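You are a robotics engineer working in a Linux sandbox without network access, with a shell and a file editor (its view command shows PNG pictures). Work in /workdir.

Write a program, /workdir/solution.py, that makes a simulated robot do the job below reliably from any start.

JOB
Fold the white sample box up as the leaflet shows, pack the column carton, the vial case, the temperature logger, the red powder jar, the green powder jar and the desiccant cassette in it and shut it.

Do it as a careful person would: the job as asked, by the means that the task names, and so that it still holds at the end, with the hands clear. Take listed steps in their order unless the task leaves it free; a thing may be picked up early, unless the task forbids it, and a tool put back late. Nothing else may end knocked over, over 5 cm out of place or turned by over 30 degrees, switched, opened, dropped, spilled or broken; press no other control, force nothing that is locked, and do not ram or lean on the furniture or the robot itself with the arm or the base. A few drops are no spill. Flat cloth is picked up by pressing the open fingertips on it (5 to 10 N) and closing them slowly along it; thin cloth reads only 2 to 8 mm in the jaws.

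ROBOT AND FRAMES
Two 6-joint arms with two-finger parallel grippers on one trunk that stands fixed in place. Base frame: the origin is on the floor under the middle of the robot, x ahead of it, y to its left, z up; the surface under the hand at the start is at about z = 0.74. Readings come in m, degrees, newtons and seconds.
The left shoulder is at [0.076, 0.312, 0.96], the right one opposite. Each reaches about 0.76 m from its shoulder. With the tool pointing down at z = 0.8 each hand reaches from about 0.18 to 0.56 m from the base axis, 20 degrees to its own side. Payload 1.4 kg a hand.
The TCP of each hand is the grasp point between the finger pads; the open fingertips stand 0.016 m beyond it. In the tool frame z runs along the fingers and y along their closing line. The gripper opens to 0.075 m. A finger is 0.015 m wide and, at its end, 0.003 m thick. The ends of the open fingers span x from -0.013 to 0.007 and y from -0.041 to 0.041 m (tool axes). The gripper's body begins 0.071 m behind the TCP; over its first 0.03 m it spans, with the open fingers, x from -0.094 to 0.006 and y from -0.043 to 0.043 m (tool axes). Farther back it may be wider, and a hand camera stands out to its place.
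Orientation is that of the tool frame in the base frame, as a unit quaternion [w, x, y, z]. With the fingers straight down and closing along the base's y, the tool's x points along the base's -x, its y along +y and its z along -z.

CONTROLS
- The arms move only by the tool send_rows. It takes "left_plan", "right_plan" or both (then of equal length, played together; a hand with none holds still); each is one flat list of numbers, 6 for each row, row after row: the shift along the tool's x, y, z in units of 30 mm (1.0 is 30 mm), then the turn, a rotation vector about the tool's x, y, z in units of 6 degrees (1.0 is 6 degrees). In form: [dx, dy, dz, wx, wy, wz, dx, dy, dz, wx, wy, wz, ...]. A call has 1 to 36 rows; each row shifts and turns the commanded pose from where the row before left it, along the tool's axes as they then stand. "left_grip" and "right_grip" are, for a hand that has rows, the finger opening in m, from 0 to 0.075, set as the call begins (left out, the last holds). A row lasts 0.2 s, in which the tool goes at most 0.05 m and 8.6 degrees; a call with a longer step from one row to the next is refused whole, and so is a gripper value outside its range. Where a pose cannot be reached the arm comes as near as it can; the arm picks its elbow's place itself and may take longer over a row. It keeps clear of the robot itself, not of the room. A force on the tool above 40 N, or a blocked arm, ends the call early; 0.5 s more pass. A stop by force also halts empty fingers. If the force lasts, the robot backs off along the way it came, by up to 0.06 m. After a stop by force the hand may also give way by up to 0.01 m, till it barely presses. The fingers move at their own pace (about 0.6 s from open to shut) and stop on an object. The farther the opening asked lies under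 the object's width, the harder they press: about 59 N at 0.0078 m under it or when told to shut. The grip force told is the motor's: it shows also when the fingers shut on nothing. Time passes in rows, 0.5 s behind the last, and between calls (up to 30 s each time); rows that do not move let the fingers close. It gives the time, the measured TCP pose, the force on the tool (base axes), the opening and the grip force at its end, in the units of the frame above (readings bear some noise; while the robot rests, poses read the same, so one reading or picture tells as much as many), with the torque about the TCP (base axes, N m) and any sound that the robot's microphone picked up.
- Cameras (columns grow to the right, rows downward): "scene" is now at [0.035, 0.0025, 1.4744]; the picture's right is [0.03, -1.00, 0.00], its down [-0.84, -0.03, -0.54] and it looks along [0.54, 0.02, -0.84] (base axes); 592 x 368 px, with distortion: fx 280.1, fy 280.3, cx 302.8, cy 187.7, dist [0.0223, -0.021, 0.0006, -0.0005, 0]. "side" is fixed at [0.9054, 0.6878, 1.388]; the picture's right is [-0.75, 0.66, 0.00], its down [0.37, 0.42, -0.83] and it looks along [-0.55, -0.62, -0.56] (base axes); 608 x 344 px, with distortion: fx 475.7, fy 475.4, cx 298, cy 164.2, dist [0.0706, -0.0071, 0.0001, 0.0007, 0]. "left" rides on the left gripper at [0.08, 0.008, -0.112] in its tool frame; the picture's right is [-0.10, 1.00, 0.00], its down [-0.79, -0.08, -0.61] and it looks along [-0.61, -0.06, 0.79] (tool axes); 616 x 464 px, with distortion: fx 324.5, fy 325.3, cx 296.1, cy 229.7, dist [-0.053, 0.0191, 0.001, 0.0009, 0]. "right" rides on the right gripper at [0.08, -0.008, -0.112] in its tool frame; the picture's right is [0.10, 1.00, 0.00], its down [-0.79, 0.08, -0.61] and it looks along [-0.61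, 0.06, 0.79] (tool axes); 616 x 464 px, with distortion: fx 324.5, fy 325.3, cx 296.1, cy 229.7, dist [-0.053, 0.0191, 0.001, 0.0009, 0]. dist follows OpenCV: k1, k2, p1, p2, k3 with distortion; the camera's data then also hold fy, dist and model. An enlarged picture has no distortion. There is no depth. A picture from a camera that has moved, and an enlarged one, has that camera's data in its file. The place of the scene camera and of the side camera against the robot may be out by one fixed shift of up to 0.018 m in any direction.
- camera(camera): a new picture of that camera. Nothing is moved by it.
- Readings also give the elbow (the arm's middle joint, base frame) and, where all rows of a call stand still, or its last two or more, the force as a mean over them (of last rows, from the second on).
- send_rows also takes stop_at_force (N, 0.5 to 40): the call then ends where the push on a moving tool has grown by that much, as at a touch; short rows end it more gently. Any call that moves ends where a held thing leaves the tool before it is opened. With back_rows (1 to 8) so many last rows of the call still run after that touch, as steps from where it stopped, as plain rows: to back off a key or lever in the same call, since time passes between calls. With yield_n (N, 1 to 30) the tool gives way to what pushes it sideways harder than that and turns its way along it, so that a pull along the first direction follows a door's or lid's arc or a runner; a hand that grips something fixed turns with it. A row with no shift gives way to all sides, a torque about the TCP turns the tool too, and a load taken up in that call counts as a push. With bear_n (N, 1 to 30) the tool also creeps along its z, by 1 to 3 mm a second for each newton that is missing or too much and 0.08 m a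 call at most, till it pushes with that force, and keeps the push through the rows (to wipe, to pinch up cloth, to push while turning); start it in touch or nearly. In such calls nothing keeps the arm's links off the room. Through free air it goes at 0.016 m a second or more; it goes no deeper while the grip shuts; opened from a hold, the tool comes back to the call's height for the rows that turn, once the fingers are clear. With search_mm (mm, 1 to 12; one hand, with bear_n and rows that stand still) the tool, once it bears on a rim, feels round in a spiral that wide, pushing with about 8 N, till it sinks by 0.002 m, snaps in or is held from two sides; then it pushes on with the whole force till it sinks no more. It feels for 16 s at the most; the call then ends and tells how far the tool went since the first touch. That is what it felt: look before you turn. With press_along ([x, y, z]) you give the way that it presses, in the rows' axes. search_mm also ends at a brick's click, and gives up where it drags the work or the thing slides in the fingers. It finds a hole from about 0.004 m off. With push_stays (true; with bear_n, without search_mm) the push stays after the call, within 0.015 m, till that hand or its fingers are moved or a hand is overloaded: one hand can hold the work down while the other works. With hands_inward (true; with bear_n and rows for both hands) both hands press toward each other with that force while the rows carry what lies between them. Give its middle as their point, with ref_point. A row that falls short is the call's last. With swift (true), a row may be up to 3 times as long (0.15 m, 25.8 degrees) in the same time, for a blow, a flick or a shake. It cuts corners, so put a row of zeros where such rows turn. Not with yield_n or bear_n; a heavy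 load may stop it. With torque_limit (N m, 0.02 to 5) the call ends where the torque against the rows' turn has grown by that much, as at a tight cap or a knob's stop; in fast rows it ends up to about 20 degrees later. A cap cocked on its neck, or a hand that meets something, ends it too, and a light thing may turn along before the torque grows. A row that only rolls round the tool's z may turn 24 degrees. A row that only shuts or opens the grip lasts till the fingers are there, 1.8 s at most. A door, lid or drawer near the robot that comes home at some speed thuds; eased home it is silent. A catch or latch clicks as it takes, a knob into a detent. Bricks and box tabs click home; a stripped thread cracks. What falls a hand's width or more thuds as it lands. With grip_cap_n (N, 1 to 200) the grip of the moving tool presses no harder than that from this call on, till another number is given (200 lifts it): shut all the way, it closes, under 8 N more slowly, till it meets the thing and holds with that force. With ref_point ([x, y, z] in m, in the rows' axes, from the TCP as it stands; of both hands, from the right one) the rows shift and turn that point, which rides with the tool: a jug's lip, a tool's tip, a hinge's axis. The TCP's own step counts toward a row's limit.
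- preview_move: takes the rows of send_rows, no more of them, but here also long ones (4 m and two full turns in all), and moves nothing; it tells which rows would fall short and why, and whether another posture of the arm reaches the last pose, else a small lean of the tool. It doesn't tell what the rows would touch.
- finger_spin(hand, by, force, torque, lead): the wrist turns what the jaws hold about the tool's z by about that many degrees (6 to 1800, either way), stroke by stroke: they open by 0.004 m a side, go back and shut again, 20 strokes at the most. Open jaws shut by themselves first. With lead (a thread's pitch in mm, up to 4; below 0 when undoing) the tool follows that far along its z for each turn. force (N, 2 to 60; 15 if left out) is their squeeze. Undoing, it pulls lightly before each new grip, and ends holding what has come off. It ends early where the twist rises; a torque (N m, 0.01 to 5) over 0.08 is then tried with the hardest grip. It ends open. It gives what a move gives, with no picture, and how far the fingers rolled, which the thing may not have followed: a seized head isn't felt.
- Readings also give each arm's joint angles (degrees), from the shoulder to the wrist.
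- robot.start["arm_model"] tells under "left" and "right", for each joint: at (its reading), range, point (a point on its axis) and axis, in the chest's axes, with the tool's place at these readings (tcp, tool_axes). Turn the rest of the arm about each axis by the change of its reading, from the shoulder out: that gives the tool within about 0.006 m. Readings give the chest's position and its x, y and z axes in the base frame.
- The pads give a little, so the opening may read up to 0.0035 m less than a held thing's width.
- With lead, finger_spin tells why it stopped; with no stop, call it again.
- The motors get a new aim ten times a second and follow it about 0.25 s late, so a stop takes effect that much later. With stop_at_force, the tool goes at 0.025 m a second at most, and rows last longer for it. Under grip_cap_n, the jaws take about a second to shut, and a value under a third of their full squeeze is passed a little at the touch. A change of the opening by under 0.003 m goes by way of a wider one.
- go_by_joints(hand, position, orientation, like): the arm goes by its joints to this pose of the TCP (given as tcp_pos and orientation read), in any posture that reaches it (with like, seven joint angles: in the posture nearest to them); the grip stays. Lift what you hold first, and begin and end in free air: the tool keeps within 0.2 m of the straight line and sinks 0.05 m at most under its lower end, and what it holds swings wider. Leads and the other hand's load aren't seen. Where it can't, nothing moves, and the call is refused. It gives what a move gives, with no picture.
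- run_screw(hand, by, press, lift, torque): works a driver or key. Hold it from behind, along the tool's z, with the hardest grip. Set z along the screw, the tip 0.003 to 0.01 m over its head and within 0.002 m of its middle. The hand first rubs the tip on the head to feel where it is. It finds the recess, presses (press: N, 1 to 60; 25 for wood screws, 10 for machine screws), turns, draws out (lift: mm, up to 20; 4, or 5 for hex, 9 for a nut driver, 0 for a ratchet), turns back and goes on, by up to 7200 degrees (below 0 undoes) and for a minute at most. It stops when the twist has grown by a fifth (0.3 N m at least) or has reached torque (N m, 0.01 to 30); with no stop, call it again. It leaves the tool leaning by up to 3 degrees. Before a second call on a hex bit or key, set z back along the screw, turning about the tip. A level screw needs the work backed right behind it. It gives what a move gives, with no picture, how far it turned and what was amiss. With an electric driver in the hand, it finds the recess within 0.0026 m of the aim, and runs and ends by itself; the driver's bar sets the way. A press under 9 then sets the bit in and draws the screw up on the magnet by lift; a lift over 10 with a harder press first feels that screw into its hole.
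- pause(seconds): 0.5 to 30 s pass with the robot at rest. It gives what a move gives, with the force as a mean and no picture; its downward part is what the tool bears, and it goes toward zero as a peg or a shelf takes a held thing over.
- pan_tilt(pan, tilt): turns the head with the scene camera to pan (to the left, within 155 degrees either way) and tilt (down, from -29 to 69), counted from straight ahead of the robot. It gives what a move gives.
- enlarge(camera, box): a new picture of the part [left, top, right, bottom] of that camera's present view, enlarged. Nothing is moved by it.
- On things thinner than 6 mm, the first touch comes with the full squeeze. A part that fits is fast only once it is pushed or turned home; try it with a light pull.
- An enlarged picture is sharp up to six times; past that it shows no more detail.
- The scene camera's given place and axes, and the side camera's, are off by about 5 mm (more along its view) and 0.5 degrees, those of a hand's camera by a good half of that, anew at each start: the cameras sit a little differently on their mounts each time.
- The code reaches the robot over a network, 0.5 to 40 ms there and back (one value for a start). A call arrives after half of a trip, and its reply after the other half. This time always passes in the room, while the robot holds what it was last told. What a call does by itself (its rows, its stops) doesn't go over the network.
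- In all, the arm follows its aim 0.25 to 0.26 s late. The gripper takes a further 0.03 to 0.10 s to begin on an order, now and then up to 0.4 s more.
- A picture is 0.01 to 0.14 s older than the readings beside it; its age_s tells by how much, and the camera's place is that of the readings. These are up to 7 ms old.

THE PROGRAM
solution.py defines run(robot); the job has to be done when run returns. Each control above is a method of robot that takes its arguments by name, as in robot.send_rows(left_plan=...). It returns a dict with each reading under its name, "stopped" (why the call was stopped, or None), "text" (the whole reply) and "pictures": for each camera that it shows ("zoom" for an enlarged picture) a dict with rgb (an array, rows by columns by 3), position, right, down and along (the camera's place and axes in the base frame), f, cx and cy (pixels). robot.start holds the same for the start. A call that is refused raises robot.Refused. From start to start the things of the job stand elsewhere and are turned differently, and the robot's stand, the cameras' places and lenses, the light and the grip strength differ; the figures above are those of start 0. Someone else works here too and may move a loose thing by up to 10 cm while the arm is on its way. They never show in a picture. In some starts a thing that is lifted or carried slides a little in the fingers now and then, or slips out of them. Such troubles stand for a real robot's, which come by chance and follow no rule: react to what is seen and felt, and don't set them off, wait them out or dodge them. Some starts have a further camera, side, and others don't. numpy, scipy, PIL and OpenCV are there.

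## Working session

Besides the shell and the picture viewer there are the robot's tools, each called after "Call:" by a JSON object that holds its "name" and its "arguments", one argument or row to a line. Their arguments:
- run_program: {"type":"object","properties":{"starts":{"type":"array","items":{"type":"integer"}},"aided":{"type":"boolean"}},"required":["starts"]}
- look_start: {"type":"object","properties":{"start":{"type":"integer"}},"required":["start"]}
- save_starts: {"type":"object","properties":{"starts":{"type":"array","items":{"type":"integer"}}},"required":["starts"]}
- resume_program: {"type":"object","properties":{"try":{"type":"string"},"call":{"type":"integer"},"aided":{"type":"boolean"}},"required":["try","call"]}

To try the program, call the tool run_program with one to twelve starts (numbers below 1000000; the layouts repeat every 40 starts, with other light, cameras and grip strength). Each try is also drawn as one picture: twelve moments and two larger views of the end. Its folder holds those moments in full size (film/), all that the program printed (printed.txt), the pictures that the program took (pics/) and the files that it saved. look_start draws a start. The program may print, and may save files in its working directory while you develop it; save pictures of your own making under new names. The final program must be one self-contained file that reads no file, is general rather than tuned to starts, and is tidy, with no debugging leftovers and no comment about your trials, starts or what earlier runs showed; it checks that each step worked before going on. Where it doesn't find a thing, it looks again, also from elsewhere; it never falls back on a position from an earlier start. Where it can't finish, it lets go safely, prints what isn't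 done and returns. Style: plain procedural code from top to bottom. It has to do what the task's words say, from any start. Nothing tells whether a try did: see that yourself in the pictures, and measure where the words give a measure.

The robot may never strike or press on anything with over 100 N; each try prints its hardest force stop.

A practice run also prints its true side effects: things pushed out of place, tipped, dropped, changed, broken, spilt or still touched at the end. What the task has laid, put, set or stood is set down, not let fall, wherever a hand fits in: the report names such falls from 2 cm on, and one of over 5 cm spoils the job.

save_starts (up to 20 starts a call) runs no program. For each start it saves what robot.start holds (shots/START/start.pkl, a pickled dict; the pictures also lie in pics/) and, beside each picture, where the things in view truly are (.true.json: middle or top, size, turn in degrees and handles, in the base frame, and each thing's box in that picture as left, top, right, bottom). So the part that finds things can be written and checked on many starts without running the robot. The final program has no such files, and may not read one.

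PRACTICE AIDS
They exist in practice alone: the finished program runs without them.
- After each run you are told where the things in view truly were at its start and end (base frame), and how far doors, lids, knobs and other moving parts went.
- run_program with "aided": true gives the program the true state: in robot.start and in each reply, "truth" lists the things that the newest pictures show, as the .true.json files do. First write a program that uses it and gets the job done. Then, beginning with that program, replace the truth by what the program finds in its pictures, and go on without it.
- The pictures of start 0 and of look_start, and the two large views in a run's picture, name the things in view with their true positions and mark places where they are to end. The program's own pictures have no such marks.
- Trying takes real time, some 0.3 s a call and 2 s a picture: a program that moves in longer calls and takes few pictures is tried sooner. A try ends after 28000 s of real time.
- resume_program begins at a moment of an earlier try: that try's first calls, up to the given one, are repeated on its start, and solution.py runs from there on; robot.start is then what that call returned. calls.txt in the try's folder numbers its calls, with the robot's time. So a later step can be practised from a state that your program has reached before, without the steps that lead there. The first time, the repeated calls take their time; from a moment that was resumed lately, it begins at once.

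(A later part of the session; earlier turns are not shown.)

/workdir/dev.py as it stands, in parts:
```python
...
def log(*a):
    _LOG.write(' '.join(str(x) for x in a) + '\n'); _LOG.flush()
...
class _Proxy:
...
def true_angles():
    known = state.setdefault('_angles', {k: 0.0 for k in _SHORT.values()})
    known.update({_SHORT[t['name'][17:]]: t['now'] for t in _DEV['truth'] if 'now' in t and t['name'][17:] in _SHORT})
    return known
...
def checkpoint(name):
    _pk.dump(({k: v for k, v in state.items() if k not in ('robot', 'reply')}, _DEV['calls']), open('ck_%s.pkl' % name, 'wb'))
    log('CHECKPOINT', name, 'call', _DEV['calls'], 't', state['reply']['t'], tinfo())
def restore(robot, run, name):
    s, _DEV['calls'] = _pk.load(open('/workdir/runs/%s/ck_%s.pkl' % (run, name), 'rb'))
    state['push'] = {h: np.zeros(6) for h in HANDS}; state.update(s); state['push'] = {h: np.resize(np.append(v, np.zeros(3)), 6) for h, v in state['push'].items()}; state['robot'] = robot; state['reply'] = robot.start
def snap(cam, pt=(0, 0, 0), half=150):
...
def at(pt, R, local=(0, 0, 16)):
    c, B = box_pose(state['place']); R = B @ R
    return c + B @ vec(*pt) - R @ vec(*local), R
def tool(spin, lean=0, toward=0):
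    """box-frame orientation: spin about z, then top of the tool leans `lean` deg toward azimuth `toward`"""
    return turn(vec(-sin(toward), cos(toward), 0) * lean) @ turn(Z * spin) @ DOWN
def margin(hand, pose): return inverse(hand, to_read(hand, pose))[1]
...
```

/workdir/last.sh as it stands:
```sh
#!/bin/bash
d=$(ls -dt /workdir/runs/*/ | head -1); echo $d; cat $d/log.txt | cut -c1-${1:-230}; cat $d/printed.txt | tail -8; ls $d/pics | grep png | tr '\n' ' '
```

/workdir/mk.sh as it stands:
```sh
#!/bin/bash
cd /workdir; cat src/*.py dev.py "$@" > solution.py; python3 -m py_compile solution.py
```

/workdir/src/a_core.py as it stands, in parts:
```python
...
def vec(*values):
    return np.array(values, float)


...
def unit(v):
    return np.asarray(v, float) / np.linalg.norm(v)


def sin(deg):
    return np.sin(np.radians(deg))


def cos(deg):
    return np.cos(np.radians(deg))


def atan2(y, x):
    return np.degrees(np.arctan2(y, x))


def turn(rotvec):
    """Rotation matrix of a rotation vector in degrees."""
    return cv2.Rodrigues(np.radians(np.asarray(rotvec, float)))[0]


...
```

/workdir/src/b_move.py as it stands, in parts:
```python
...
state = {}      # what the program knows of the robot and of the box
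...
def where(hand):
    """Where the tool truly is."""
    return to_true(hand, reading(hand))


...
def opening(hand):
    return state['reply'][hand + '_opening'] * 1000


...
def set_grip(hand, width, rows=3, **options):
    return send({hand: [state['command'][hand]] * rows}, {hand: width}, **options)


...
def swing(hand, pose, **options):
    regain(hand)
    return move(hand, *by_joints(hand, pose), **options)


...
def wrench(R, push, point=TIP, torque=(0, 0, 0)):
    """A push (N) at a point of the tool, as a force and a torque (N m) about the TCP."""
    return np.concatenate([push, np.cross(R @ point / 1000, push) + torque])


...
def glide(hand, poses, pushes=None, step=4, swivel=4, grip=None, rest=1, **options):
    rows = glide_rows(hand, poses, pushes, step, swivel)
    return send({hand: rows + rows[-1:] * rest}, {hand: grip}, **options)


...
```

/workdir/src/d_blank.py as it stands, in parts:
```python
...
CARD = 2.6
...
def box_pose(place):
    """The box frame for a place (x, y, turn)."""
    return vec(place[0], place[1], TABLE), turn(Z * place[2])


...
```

Call:
{"name": "resume_program", "arguments": {
  "try": "018_start17",
  "call": 68,
  "aided": true
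}}

```text
start 17: the program ran to its end; ended at 857 s after 43 calls; force stops 0; side effects: none; picture: runs/020_start17/film.png
truly, at the start (base frame, m): white sample box middle [0.433, -0.177, 0.741], turned 175.0 degrees; column carton middle [0.537, 0.143, 0.754], turned -93.0 degrees; white sample box inside top [0.433, -0.178, 0.743], turned 175.0 degrees; vial case middle [0.471, 0.191, 0.754], turned -102.0 degrees; temperature logger middle [0.462, 0.098, 0.752], turned -16.0 degrees; red powder jar middle [0.4, 0.206, 0.754], turned -96.0 degrees; green powder jar middle [0.39, 0.107, 0.754], turned -96.0 degrees; desiccant cassette middle [0.338, 0.162, 0.753], turned -101.0 degrees; steel sample tray middle [0.437, 0.152, 0.746], turned -96.0 degrees; white sample box right front ear middle [0.317, -0.054, 0.741], turned to -0.0 degrees (shut 90.0, open 0.0); white sample box right side middle [0.307, -0.166, 0.741], turned to 0.0 degrees (shut 90.0, open 0.0); white sample box inner wall middle [0.446, -0.012, 0.741], turned to -0.0 degrees (shut 90.0, open 0.0); white sample box wall top middle [0.444, -0.039, 0.741], turned to -0.0 degrees (shut 90.0, open 0.0); white sample box front wall middle [0.442, -0.066, 0.741], turned to -0.0 degrees (shut 90.0, open 0.0); white sample box right back ear middle [0.299, -0.276, 0.741], turned to 0.0 degrees (shut 90.0, open 0.0); white sample box back wall middle [0.424, -0.287, 0.741], turned to -0.0 degrees (shut 90.0, open 0.0)
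truly, at the end (base frame, m): white sample box middle [0.459, -0.184, 0.742], turned 176.0 degrees; column carton middle [0.537, 0.143, 0.754], turned -93.0 degrees; white sample box inside top [0.459, -0.186, 0.743], turned 176.0 degrees; vial case middle [0.471, 0.191, 0.754], turned -102.0 degrees; temperature logger middle [0.462, 0.098, 0.752], turned -16.0 degrees; red powder jar middle [0.4, 0.206, 0.754], turned -96.0 degrees; green powder jar middle [0.39, 0.107, 0.754], turned -96.0 degrees; desiccant cassette middle [0.338, 0.162, 0.753], turned -101.0 degrees; white sample box right side middle [0.342, -0.175, 0.76], turned to 50.7 degrees (shut 90.0, open 0.0); white sample box right back ear middle [0.334, -0.285, 0.76], turned to 0.0 degrees (shut 90.0, open 0.0); white sample box right front ear middle [0.351, -0.063, 0.76], turned to -0.0 degrees (shut 90.0, open 0.0); white sample box back wall middle [0.45, -0.295, 0.741], turned to -0.0 degrees (shut 90.0, open 0.0); white sample box front wall middle [0.467, -0.074, 0.742], turned to 0.0 degrees (shut 90.0, open 0.0); white sample box right lid wing middle [0.327, -0.394, 0.742], turned to 0.0 degrees (shut 90.0, open 0.0); white sample box wall top middle [0.469, -0.046, 0.742], turned to -0.1 degrees (shut 90.0, open 0.0); white sample box inner wall middle [0.472, -0.02, 0.742], turned to -0.0 degrees (shut 90.0, open 0.0)
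truly, parts that move: white sample box right front ear turns from 90 (shut) to 0 (open) degrees: -0 at the start, -0 to -0 on the way, -0 at the end; white sample box right side turns from 90 (shut) to 0 (open) degrees: 0 at the start, 0 to 88.8 on the way, 50.7 at the end; white sample box inner wall turns from 90 (shut) to 0 (open) degrees: -0 at the start, -0 to -0 on the way, -0 at the end; white sample box wall top turns from 90 (shut) to 0 (open) degrees: -0 at the start, -0.1 to -0 on the way, -0.1 at the end; white sample box front wall turns from 90 (shut) to 0 (open) degrees: -0 at the start, -0 to 0.3 on the way, 0 at the end; white sample box right back ear turns from 90 (shut) to 0 (open) degrees: 0 at the start, 0 to 0.1 on the way, 0 at the end; white sample box back wall turns from 90 (shut) to 0 (open) degrees: -0 at the start, -0 to 0.1 on the way, -0 at the end; white sample box right lid wing turns from 90 (shut) to 0 (open) degrees: 0 at the start, 0 to 0 on the way, 0 at the end
```

```bash
cd /workdir; ./last.sh
```

```text
/workdir/runs/020_start17/
#70 press r tip [-81.6 -20.7  -0.2] lag [34.1  7.2 25. ] [-0.4 -7.7 -0.3] F [ -0.4   0.7 -23.8] o 74.4 g 0 | nS=34 box [ 433. -179.   -4.]
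#71 shut r tip [-81.8 -20.8  -0.1] lag [33.2  6.8 27.3] [-0.9 -7.8  0.1] F [  0.2   0.1 -24.7] o 30.6 g 4 | nS=76 box [ 432. -179.   -4.]
#72 clamp r tip [-95.  -20.1   3.2] lag [ 8.2 -2.2  5.3] [-1.2 -2.1 -0.1] F [-0.6  0.8 -4.7] o 2.1 g 52 | nS=88 box [ 439. -178.   -4.]
#72 dwell 0 real 0 r tip [-95.  -20.1   3.2] lag [ 8.2 -2.2  5.3] [-1.2 -2.1 -0.1] F [-0.6  0.8 -4.7] o 2.1 g 52 | nS=88 box [ 439. -178.   -4.]
#73 ease r tip [-94.6 -20.2   2.2] lag [10.   0.4 12.9] [-0.9 -3.  -0.2] F [  0.3   0.1 -11.2] o 2.4 g 32 | nS=89 box [ 439. -178.   -4.]
#74 open r tip [-91.7 -19.1   2.7] lag [16.6  1.7  6. ] [ 0.3 -3.6 -0. ] F [-2.1  1.1 -2.3] o 75.0 g 1 | nS=46 box [ 443. -180.   -5.]
#75 out r tip [-94.6 -21.3  79.1] lag [-2.4 -3.  -3. ] [-0.2  0.6 -0. ] F [-0.5  0.5  3.8] o 74.8 g 0 | nS=46 box [ 442. -180.   -4.]
#76 after r tip [-93.4 -19.5  80.5] lag [-1.3 -1.4 -1.8] [-0.1  0.4  0.1] F [-0.2  0.2  1.9] o 74.8 g 0 | nS=46 box [ 442. -180.   -4.]
#77 after r tip [-92.8 -18.8  81.6] lag [-0.8 -0.7 -0.8] [-0.   0.1  0.1] F [-0.1  0.1  1. ] o 74.8 g 0 | nS=46 box [ 442. -180.   -4.]
#79 press r tip [-82.1 -19.4  -0.8] lag [41.4 11.2 26.7] [ 0.4 -9.   0.4] F [ -0.9   0.6 -24. ] o 74.8 g 0 | nS=46 box [ 442. -180.   -4.]
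#80 shut r tip [-81.1 -20.5  -0.3] lag [32.5  7.1 28.7] [-1.  -7.5  0.5] F [  0.6  -0.2 -25.7] o 36.3 g 2 | nS=70 box [ 442. -180.   -4.]
#81 clamp r tip [-94.7 -18.5   3. ] lag [9.6 0.1 5.8] [-1.  -2.6 -0. ] F [-0.5  0.3 -6.3] o 2.2 g 52 | nS=88 box [ 448. -180.   -4.]
#85 dwell 4 real 161 r tip [-95.2 -19.2   2.9] lag [ 9.1 -0.8  5.7] [-0.5 -2.5 -0.2] F [-0.9  0.6 -3.6] o 2.2 g 32 | nS=88 box [ 448. -180.   -4.]
#86 ease r tip [-94.7 -19.7   1.7] lag [10.6  0.6 13.1] [-0.1 -3.3 -0.4] F [-0.3  0.2 -7.9] o 2.2 g 32 | nS=89 box [ 448. -180.   -4.]
#87 open r tip [-90.1 -19.5   2.7] lag [17.4  3.1  5.5] [ 0.2 -3.8  0.1] F [-2.1  0.7 -2.9] o 74.7 g 0 | nS=51 box [ 454. -182.   -5.]
#88 out r tip [-93.8 -19.2  77.7] lag [-0.1 -2.6 -4. ] [-0.8  0.3 -0. ] F [-0.6  0.6  2.6] o 74.5 g 0 | nS=50 box [ 451. -182.   -4.]
#89 after r tip [-92.6 -17.7  78.8] lag [ 1.1 -1.2 -3. ] [-0.6  0.1  0.1] F [-0.5  0.4  1.7] o 74.5 g 0 | nS=50 box [ 451. -182.   -4.]
#90 after r tip [-92.  -17.1  79.7] lag [ 1.6 -0.7 -2.2] [-0.3  0.1  0.1] F [-0.5  0.4  1.5] o 74.5 g 0 | nS=50 box [ 451. -182.   -4.]
#92 press r tip [-82.2 -19.2  -0.9] lag [41.9 12.3 27.9] [ 0.4 -9.5  0.2] F [ -0.5  -0.1 -25.5] o 74.4 g 0 | nS=50 box [ 451. -182.   -4.]
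#93 shut r tip [-81.8 -19.7  -0.5] lag [36.1  7.9 29.9] [-0.8 -8.2  0.6] F [  0.3  -0.  -24.7] o 30.0 g 2 | nS=76 box [ 451. -182.   -4.]
#94 clamp r tip [-96.  -19.2   3.4] lag [ 8.7 -0.6  6.4] [-1.2 -2.4  0.1] F [-0.3  0.3 -6.5] o 2.4 g 30 | nS=88 box [ 455. -182.   -4.]
#106 dwell 12 real 424 r tip [-96.8 -18.4   3.1] lag [ 8.  -0.1  6.1] [-0.5 -2.4  0.1] F [-0.7  0.2 -4.2] o 2.2 g 29 | nS=88 box [ 455. -182.   -4.]
#107 ease r tip [-96.5 -19.    1.7] lag [10.3  2.  13.3] [ 0.3 -3.4 -0.5] F [-0.3 -0.2 -7.8] o 2.2 g 30 | nS=88 box [ 455. -182.   -4.]
#108 open r tip [-91.9 -19.2   2.6] lag [17.6  3.1  6.1] [ 0.5 -3.4  0.1] F [-1.8  1.  -2.3] o 74.8 g 1 | nS=51 box [ 461. -184.   -5.]
#109 out r tip [-95.9 -21.9  79.2] lag [-1.5 -4.2 -2.9] [-0.5  0.6  0.2] F [-0.6  1.   3.6] o 74.7 g 0 | nS=51 box [ 459. -184.   -4.]
#110 after r tip [-94.9 -20.4  80.7] lag [-0.5 -2.8 -1.4] [-0.4  0.4  0.3] F [-0.4  0.7  2. ] o 74.7 g 0 | nS=51 box [ 459. -184.   -4.]
#111 after r tip [-94.4 -19.6  81.3] lag [-0.1 -2.1 -1. ] [-0.2  0.2  0.3] F [-0.4  0.6  1.7] o 74.7 g 0 | nS=51 box [ 459. -184.   -4.]
ls: cannot access '/workdir/runs/020_start17//pics': No such file or directory
```

```bash
cd /workdir; nproc
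cat > cr.py <<'E'
class Cr:
    def __init__(s, hand, name, hinge, out, L, side):
        s.hand, s.name, s.L, s.side, s.hinge, s.out = hand, name, L, side, hinge, out; s.sync()
    def sync(s):
        sync(); c, B = box_pose(state['place']); s.h = c + B @ vec(*s.hinge); s.n = B @ vec(*s.out); s.a = np.cross(s.n, Z)
        s.R0 = np.array([np.cross(s.side * s.n, -Z), s.side * s.n, -Z]).T
        A = true_angles(); s.th = A[s.name] + (A['T'] if s.name == 'I' else 0)
    def pose(s, d, w, roll, z=0):
        R = turn(s.a * roll) @ s.R0
        return s.h - s.n * d + Z * (CARD + z) - R @ vec(0, -s.side * w / 2, 16), R
    def load(s, P, w, N, share=1): return wrench(P[1], -Z * N, vec(0, -s.side * (w / 2 + 1.5) * share, 16))
    def show(s, tag):
        show(s.hand, tag + ' d %.0f roll %.0f' % (s.d_now(), s.roll_now()), (0, -s.side * opening(s.hand) / 2, 16))
    def go(s, steps, share=1, **kw):
        Ps = [s.pose(d, w, roll) for d, w, roll, N in steps]
        return glide(s.hand, Ps, [s.load(P, st[1], st[3], share) for P, st in zip(Ps, steps)], **kw)
    def down(s, d, w, N, roll=-2, share=0.7):
        high = 20 + s.L * sin(min(s.th, 90))
        glide(s.hand, [s.pose(d, w, roll, high), s.pose(d, w, roll, 7)], step=15, swivel=7, grip=w, grip_cap_n=200, rest=0)
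        s.go([(d, w, roll, 0), (d, w, roll, N)], share, rest=0); s.show('press')
    def d_now(s):
        p, R = where(s.hand); return -(p + R @ vec(0, -s.side * opening(s.hand) / 2, 16) - s.h) @ s.n
    def roll_now(s):
        R = where(s.hand)[1]; return atan2(R[:, 2] @ s.n, -R[2, 2])
    def release(s):
        d = s.d_now(); w = opening(s.hand); roll = s.roll_now()
        P = s.pose(d, w, roll, 1)
        glide(s.hand, [P], rest=0); s.show('ease')
        glide(s.hand, [s.pose(d, 75, roll, 5), s.pose(d, 75, roll * 0.8, 35), s.pose(d, 75, 0, 75)], step=12, swivel=7, grip=75, grip_cap_n=200, rest=0); s.show('out')
        s.sync()
    def A(s, roll=42, d=5):
        log('-- A', s.name, [round(margin(s.hand, s.pose(d, 60, r))) for r in (-2, roll)])
        s.down(d, d + s.L + 7, 24)
        set_grip(s.hand, 0, rows=3, grip_cap_n=12); s.show('shut')
        w = opening(s.hand); d = s.d_now()
        s.go([(d, w, r, 22) for r in np.linspace(-2, roll, 8)[1:]], swivel=4, rest=0); s.show('rolled')
        s.release()
    def B(s, roll=35):
        reach = s.L * cos(s.th) + 1.3 * sin(s.th); d = 70 - reach
        log('-- B', s.name, [round(margin(s.hand, s.pose(d, 75, r))) for r in (-2, roll)])
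        s.down(d, 75, 22)
        set_grip(s.hand, 0, rows=3, grip_cap_n=8); s.show('shut')
        for r in np.linspace(-2, roll, 4)[1:]:
            w = opening(s.hand); s.go([(s.d_now(), max(w - 5, 3), r, 20)], swivel=4, rest=0); s.show('roll')
        for k in range(2):
            w = opening(s.hand); s.go([(s.d_now(), w, roll, 18)], swivel=4, rest=1); s.show('stay')
        s.release()
    def C(s, roll=35):
        reach = s.L * cos(s.th) + 1.3 * sin(s.th); d = min(70 - reach, s.L + 8)
        log('-- C', s.name, [round(margin(s.hand, s.pose(d, 75, r))) for r in (-2, roll)])
        s.down(d, 75, 18)
        steps = [(d * cos(r) + 4, r) for r in (roll * 0.4, roll)]
        if d > s.L: steps += [(d * cos(roll) - 10, roll), (d - s.L * 0.72, roll)]
        for w, r in steps:
            s.go([(d, w, r, 18)], swivel=5, step=8, rest=0, grip=w); s.show('over')
        s.release()
def drag(hand, pt, by, R, N=7):
    glide(hand, [at(vec(*pt) + Z * 30, R), at(vec(*pt) + Z * 8, R)], step=15, swivel=7, grip=75, rest=0)
    P = at(vec(*pt) + Z * CARD, R)
    f = unit(by) * 0.4 * N - Z * N
    glide(hand, [P, P, P, (P[0] + by, P[1]), (P[0] + by, P[1])], [0 * Z, -Z * N, f, f, -Z * N], step=6); show(hand, 'dragged')
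    p, R = where(hand)
    glide(hand, [(p, R), (p + Z * 50, R)], step=15, rest=0); show(hand, 'off'); sync()
E
cat > e12.py <<'E'
def run(robot):
    robot = _Proxy(robot); restore(robot, '008_start17', 'cal')
    swing('right', at((0, -70, 70), tool(0)), grip=75)
    drag('right', (0, -70, 0), vec(-35, 0, 0), tool(0))
    for name, sx, side in (('nS', -1, 1), ('fS', 1, -1)):
        k = Cr('right', name, (101.5 * sx, -30, 0), (sx, 0, 0), 48.5, side)
        glide('right', [k.pose(10, 75, 0, 80)], step=30, swivel=7, rest=0)
        for i in range(5):
            if k.th < 12: k.A()
            elif k.th < 45: k.B()
            elif k.th < 83: k.C()
        checkpoint(name)
    snap('scene', (0, 0, 20), 150)
E
./mk.sh cr.py e12.py
```

```text
2
```

Call:
{"name": "resume_program", "arguments": {
  "try": "008_start17",
  "call": 34,
  "aided": true
}}

```text
start 17: the program ran to its end; ended at 273 s after 77 calls; force stops 4, the hardest at 40 N; side effects: none; picture: runs/021_start17/film.png
truly, at the start (base frame, m): white sample box middle [0.433, -0.177, 0.741], turned 175.0 degrees; column carton middle [0.537, 0.143, 0.754], turned -93.0 degrees; white sample box inside top [0.433, -0.178, 0.743], turned 175.0 degrees; vial case middle [0.471, 0.191, 0.754], turned -102.0 degrees; temperature logger middle [0.462, 0.098, 0.752], turned -16.0 degrees; red powder jar middle [0.4, 0.206, 0.754], turned -96.0 degrees; green powder jar middle [0.39, 0.107, 0.754], turned -96.0 degrees; desiccant cassette middle [0.338, 0.162, 0.753], turned -101.0 degrees; steel sample tray middle [0.437, 0.152, 0.746], turned -96.0 degrees; white sample box right front ear middle [0.317, -0.054, 0.741], turned to -0.0 degrees (shut 90.0, open 0.0);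 white sample box right side middle [0.307, -0.166, 0.741], turned to 0.0 degrees (shut 90.0, open 0.0); white sample box inner wall middle [0.446, -0.012, 0.741], turned to -0.0 degrees (shut 90.0, open 0.0); white sample box wall top middle [0.444, -0.039, 0.741], turned to -0.0 degrees (shut 90.0, open 0.0); white sample box front wall middle [0.442, -0.066, 0.741], turned to -0.0 degrees (shut 90.0, open 0.0); white sample box right back ear middle [0.299, -0.276, 0.741], turned to 0.0 degrees (shut 90.0, open 0.0); white sample box back wall middle [0.424, -0.287, 0.741], turned to -0.0 degrees (shut 90.0, open 0.0)
truly, at the end (base frame, m): white sample box middle [0.528, -0.163, 0.741], turned 170.0 degrees; column carton middle [0.537, 0.143, 0.754], turned -93.0 degrees; white sample box inside top [0.528, -0.165, 0.743], turned 170.0 degrees; vial case middle [0.471, 0.191, 0.754], turned -102.0 degrees; temperature logger middle [0.462, 0.098, 0.752], turned -16.0 degrees; red powder jar middle [0.4, 0.206, 0.754], turned -96.0 degrees; green powder jar middle [0.39, 0.107, 0.754], turned -96.0 degrees; desiccant cassette middle [0.338, 0.162, 0.753], turned -101.0 degrees; white sample box back wall middle [0.51, -0.272, 0.742], turned to 0.0 degrees (shut 90.0, open 0.0); white sample box left side middle [0.652, -0.184, 0.742], turned to 0.4 degrees (shut 90.0, open 0.0); white sample box left back ear middle [0.634, -0.292, 0.742], turned to 0.5 degrees (shut 90.0, open 0.0); white sample box right side middle [0.421, -0.145, 0.765], turned to 72.6 degrees (shut 90.0, open 0.0); white sample box right back ear middle [0.402, -0.253, 0.764], turned to -1.1 degrees (shut 90.0, open 0.0); white sample box front wall middle [0.547, -0.054, 0.742], turned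 to 0.1 degrees (shut 90.0, open 0.0); white sample box lid middle [0.492, -0.376, 0.741], turned to -0.0 degrees (shut 90.0, open 0.0); white sample box left lid wing middle [0.606, -0.399, 0.742], turned to 0.2 degrees (shut 90.0, open 0.0)
truly, parts that move: white sample box right front ear turns from 90 (shut) to 0 (open) degrees: -0 at the start, -1.2 to -0 on the way, -1.2 at the end; white sample box right side turns from 90 (shut) to 0 (open) degrees: 0 at the start, 0 to 129.1 on the way, 72.6 at the end; white sample box inner wall turns from 90 (shut) to 0 (open) degrees: -0 at the start, -0 to -0 on the way, 0 at the end; white sample box wall top turns from 90 (shut) to 0 (open) degrees: -0 at the start, -0 to -0 on the way, -0 at the end; white sample box front wall turns from 90 (shut) to 0 (open) degrees: -0 at the start, -0 to 0.5 on the way, 0.1 at the end; white sample box right back ear turns from 90 (shut) to 0 (open) degrees: 0 at the start, -1.3 to 0.1 on the way, -1.1 at the end; white sample box back wall turns from 90 (shut) to 0 (open) degrees: -0 at the start, -0 to 0.2 on the way, 0 at the end; white sample box right lid wing turns from 90 (shut) to 0 (open) degrees: 0 at the start, 0 to 0.1 on the way, 0.1 at the end
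```

```bash
cd /workdir; sed -i 's/ tip \[.*\] F \[/ F [/' $(ls -dt runs/*/ | head -1)log.txt; ./last.sh
```

```text
/workdir/runs/021_start17/
#37 dragged r F [-0.5  0.8 -6.9] o 74.8 g 0 |  box [ 415. -177.   -5.]
#38 off r F [ 0.2 -0.   2.6] o 75.0 g 0 |  box [ 415. -177.   -5.]
-- A nS [36, 18]
#41 press d -0 roll -1 r F [ -1.5   1.1 -26.9] o 61.1 g 0 |  box [ 415. -177.   -5.]
#42 shut d -2 roll -2 r F [ -1.7   1.3 -26.9] o 50.5 g 13 |  box [ 413. -177.   -5.]
#43 rolled d -1 roll 39 r F [ -1.6   2.  -19.8] o 19.6 g 0 | nS=8 box [ 413. -177.   -5.]
#44 ease d -8 roll 39 r F [0.9 0.9 2.7] o 0.0 g 2 | nS=8 box [ 412. -176.   -5.]
#45 out d -1 roll 0 r F [-0.1  0.6  2. ] o 75.0 g 0 | nS=8 box [ 412. -176.   -5.]
-- A nS [36, 18]
#47 press d -1 roll -1 r F [ -1.    0.6 -28.6] o 60.9 g 0 | nS=8 box [ 412. -176.   -5.]
#48 shut d -3 roll -2 r F [ -1.4   0.8 -28.4] o 49.3 g 10 | nS=8 box [ 410. -176.   -5.]
#49 rolled d 2 roll 40 r F [ -0.9   1.4 -20.8] o 43.9 g 10 | nS=53 box [ 411. -176.   -5.]
  #50 STOP stopped in row 6 (right hand): the held thing left the tool; the commanded pose is now the measured one
#50 ease d -7 roll 41 r F [0. 0. 0.] o 31.3 g 0 | nS=24 box [ 413. -176.   -5.]
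#51 out d 1 roll 0 r F [ 0.3  0.4 -0.2] o 75.0 g 0 | nS=24 box [ 414. -176.   -5.]
-- B nS [39, 24]
#53 press d 23 roll -1 r F [ -1.1   1.1 -24.7] o 74.8 g 0 | nS=24 box [ 414. -176.   -5.]
#54 shut d 22 roll -2 r F [ -1.1   1.2 -25.5] o 67.6 g 7 | nS=24 box [ 413. -176.   -5.]
#55 roll d 22 roll 11 r F [ -2.    0.9 -22. ] o 62.5 g 7 | nS=42 box [ 413. -176.   -5.]
#56 roll d 18 roll 23 r F [ -1.3   0.7 -20.3] o 53.2 g 6 | nS=58 box [ 414. -176.   -5.]
#57 roll d 11 roll 36 r F [ -0.3   0.6 -19.2] o 40.9 g 6 | nS=62 box [ 421. -177.   -5.]
#58 stay d 10 roll 35 r F [ -0.9   0.4 -19.1] o 40.9 g 6 | nS=62 box [ 421. -177.   -5.]
#59 stay d 10 roll 35 r F [ -1.    0.3 -18.8] o 40.9 g 6 | nS=61 box [ 421. -177.   -5.]
#60 ease d 11 roll 35 r F [-0.8 -0.4 -3.1] o 33.1 g 6 | nS=66 box [ 427. -178.   -5.]
#61 out d 11 roll 0 r F [-0.1  0.4  1.4] o 75.0 g 0 | nS=32 box [ 429. -178.   -5.]
-- B nS [42, 21]
#63 press d 25 roll -1 r F [ -0.6   0.2 -28.6] o 74.8 g 0 | nS=32 box [ 429. -178.   -5.]
#64 shut d 20 roll -2 r F [ -0.6  -0.1 -29.6] o 62.7 g 8 | nS=37 box [ 426. -178.   -5.]
#65 roll d 23 roll 9 r F [ -2.4   1.  -21.6] o 52.5 g 3 | nS=64 box [ 426. -178.   -5.]
#66 roll d 22 roll 21 r F [ -2.    1.4 -19.8] o 22.6 g 5 | nS=110 box [ 426. -178.   -5.]
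#67 roll d 11 roll 36 r F [  0.5   0.6 -19.6] o 2.5 g 17 | nS=127 box [ 430. -178.   -5.]
#68 stay d 10 roll 35 r F [  0.1   0.4 -19.9] o 2.5 g 18 | nS=127 box [ 430. -178.   -5.]
#69 stay d 10 roll 35 r F [  0.2   0.4 -19.6] o 2.5 g 18 | nS=126 box [ 430. -178.   -5.]
#70 ease d 8 roll 36 r F [-0.1 -0.5 -1.4] o 2.5 g 17 | nS=125 box [ 431. -178.   -5.]
#71 out d 11 roll 0 r F [0.  0.5 0.9] o 75.0 g 0 | nS=71 box [ 433. -179.   -6.]
-- C nS [48, 16]
#73 press d 50 roll -1 r F [ -0.6   0.5 -22.5] o 74.8 g 0 | nS=71 box [ 433. -179.   -6.]
  #74 STOP stopped in row 1 (right hand): the force on the tool passed its limit at 40 N (the readings are from after the stop); the commanded pose is now the measured one
#74 over d 52 roll -3 r F [0. 0. 0.] o 68.5 g 0 | nS=71 box [ 432. -179.   -6.]
#75 over d 47 roll 36 r F [  0.2   0.4 -16. ] o 46.9 g 0 | nS=112 box [ 432. -179.   -6.]
#76 over d 46 roll 37 r F [  0.5  -0.3 -18.1] o 32.5 g 0 | nS=129 box [ 432. -179.   -6.]
  #77 STOP stopped in row 2 (right hand): the force on the tool passed its limit at 40 N (the readings are from after the stop); the commanded pose is now the measured one
#77 over d 15 roll 43 r F [0. 0. 0.] o 16.6 g 2 | nS=110 nFE=-1 nBE=-1 box [ 437. -183.   -6.]
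#78 ease d 22 roll 42 r F [-2.2  0.1 -2.8] o 17.8 g 1 | nS=121 nFE=-1 nBE=-1 box [ 439. -183.   -6.]
#79 out d 26 roll -4 r F [-9.6 -0.8 25.9] o 75.0 g 0 | nS=74 nFE=-1 nBE=-1 box [ 439. -183.   -6.]
CHECKPOINT nS call 79 t 170.4 nS=74 nFE=-1 nBE=-1 box [ 439. -183.   -6.]
-- A fS [23, 48]
#82 press d -17 roll 2 r F [  3.    0.3 -25. ] o 61.1 g 0 | nS=74 nFE~-1 nBE~-1 box [ 509. -195.  -12.]
#83 shut d -20 roll -0 r F [  4.3  -0.  -27.6] o 39.1 g 7 | nS=73 nFE~-1 nBE~-1 box [ 509. -195.  -12.]
  #84 STOP stopped in row 14 (right hand): the force on the tool passed its limit at 40 N (the readings are from after the stop); the commanded pose is now the measured one
#84 rolled d -24 roll 32 r F [0. 0. 0.] o 0.0 g 0 | nS=73 nFE~-1 nBE=-1 box [ 516. -196.  -12.]
#85 ease d -25 roll 32 r F [ 1.9 -0.9 -1.7] o 0.0 g 0 | nS=73 nFE~-1 nBE=-1 box [ 517. -196.  -13.]
#86 out d 1 roll -0 r F [ 1.1  0.1 -1.7] o 74.5 g 0 | nS=73 nFE~-1 nBE=-1 box [ 517. -197.  -13.]
-- A fS [0, 49]
#88 press d 74 roll -5 r F [  4.   -0.2 -27.3] o 59.8 g 0 | nS=73 nFE~-1 nBE=-1 box [ 517. -197.  -13.]
  #89 STOP stopped in row 1 (right hand): the arm was blocked (hand on something outside); the commanded pose is now the measured one
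#89 shut d 73 roll -5 r F [0. 0. 0.] o 50.1 g 0 | nS=73 nFE~-1 nBE=-1 box [ 517. -197.  -13.]
#90 rolled d 65 roll 39 r F [ -1.3   2.5 -17.4] o 0.0 g 0 | nS=73 nFE~-1 nBE=-1 box [ 518. -196.  -13.]
#91 ease d 58 roll 42 r F [-1.7  2.1 -1.6] o 1.1 g 0 | nS=73 nFE~-1 nBE=-1 box [ 521. -192.  -13.]
#92 out d 83 roll 0 r F [-2.4 -0.8  5.7] o 74.5 g 0 | nS=73 nFE~-1 nBE=-1 box [ 521. -186.  -13.]
-- A fS [0, 50]
#94 press d 61 roll -1 r F [  4.1   0.6 -28. ] o 60.0 g 0 | nS=73 nFE~-1 nBE~-1 box [ 522. -186.  -13.]
#95 shut d 55 roll -1 r F [  4.1   0.6 -28.4] o 52.5 g 8 | nS=73 nFE~-1 nBE~-1 box [ 522. -186.  -13.]
  #96 STOP stopped in row 18 (right hand): the force on the tool passed its limit at 40 N (the readings are from after the stop); the commanded pose is now the measured one
#96 rolled d 53 roll 35 r F [0. 0. 0.] o 0.0 g 0 | nS=73 nFE~-1 nBE=-1 box [ 526. -186.  -12.]
#97 ease d 53 roll 35 r F [ 0.5  1.7 -0.4] o 0.0 g 0 | nS=73 nFE~-1 nBE=-1 box [ 528. -181.  -12.]
#98 out d 91 roll -2 r F [ 0.  -0.2  4.3] o 75.0 g 0 | nS=73 nFE~-1 nBE=-1 box [ 528. -176.  -12.]
-- A fS [0, 50]
  #100 STOP stopped in row 27 (right hand): the arm was blocked (hand on something outside); the commanded pose is now the measured one
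#100 press d 86 roll -3 r F [0. 0. 0.] o 61.1 g 0 | nS=73 nFE~-1 nBE=-1 box [ 528. -177.  -12.]
#101 shut d 43 roll -1 r F [-1.  -0.2 -0.1] o 0.0 g 32 | nS=73 nFE~-1 nBE~-1 box [ 518. -175.  -12.]
#102 rolled d 56 roll 39 r F [  4.6   3.  -24.9] o 0.0 g 32 | nS=73 nFE~-1 nBE=-1 box [ 519. -175.  -12.]
#103 ease d 45 roll 42 r F [-1.4  1.8 -2.9] o 0.0 g 32 | nS=73 nFE~-1 nBE=-1 box [ 525. -166.  -11.]
#104 out d 90 roll -0 r F [-1.3 -0.5  3.8] o 74.5 g 0 | nS=73 nFE~-1 nBE=-1 box [ 525. -163.  -10.]
-- A fS [0, 50]
  #106 STOP stopped in row 25 (right hand): the arm was blocked (hand on something outside); the commanded pose is now the measured one
#106 press d 70 roll -1 r F [0. 0. 0.] o 60.6 g 0 | nS=73 nFE~-1 nBE=-1 box [ 528. -164.  -10.]
#107 shut d 31 roll 0 r F [-0.  -0.2 -1.1] o 0.0 g 29 | nS=73 nFE~-1 nBE=-1 box [ 527. -164.  -10.]
#108 rolled d 50 roll 39 r F [  7.1   2.3 -27.5] o 0.0 g 29 | nS=73 nFE~-1 nBE=-1 box [ 528. -163.  -10.]
#109 ease d 41 roll 42 r F [-0.9  2.3 -3.3] o 0.0 g 28 | nS=73 nFE~-1 nBE=-1 box [ 529. -163.  -10.]
#110 out d 91 roll -1 r F [-1.4 -0.1  4.7] o 75.0 g 0 | nS=73 nFE~-1 nBE=-1 box [ 528. -163.  -10.]
CHECKPOINT fS call 110 t 273.1 nS=73 nFE~-1 nBE=-1 box [ 528. -163.  -10.]
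142_zoom.png 
```

```bash
cd /workdir && ls && wc -l src/* dev.py cr.py e12.py && cat mk.sh last.sh
```

```text
__pycache__
a10.py
a2.py
a3.py
a4.py
a5.py
a6.py
a7.py
a8.py
a9.py
cr.py
dev.py
e1.py
e10.py
e11.py
e12.py
e2.py
e3.py
e4.py
e5.py
e6.py
e7.py
e8.py
e9.py
exp_base.py
flatfit.py
kin.py
last.sh
mk.sh
mont.py
mot.py
off.py
pics
runs
shots
solution.py
src
start0
tools.py
v
  112 src/a_core.py
  209 src/b_move.py
   87 src/c_cam.py
  194 src/d_blank.py
   79 dev.py
   63 cr.py
   13 e12.py
  757 total
#!/bin/bash
cd /workdir; cat src/*.py dev.py "$@" > solution.py; python3 -m py_compile solution.py
#!/bin/bash
d=$(ls -dt /workdir/runs/*/ | head -1); echo $d; cat $d/log.txt | cut -c1-${1:-230}; cat $d/printed.txt | tail -8; ls $d/pics | grep png | tr '\n' ' '
```

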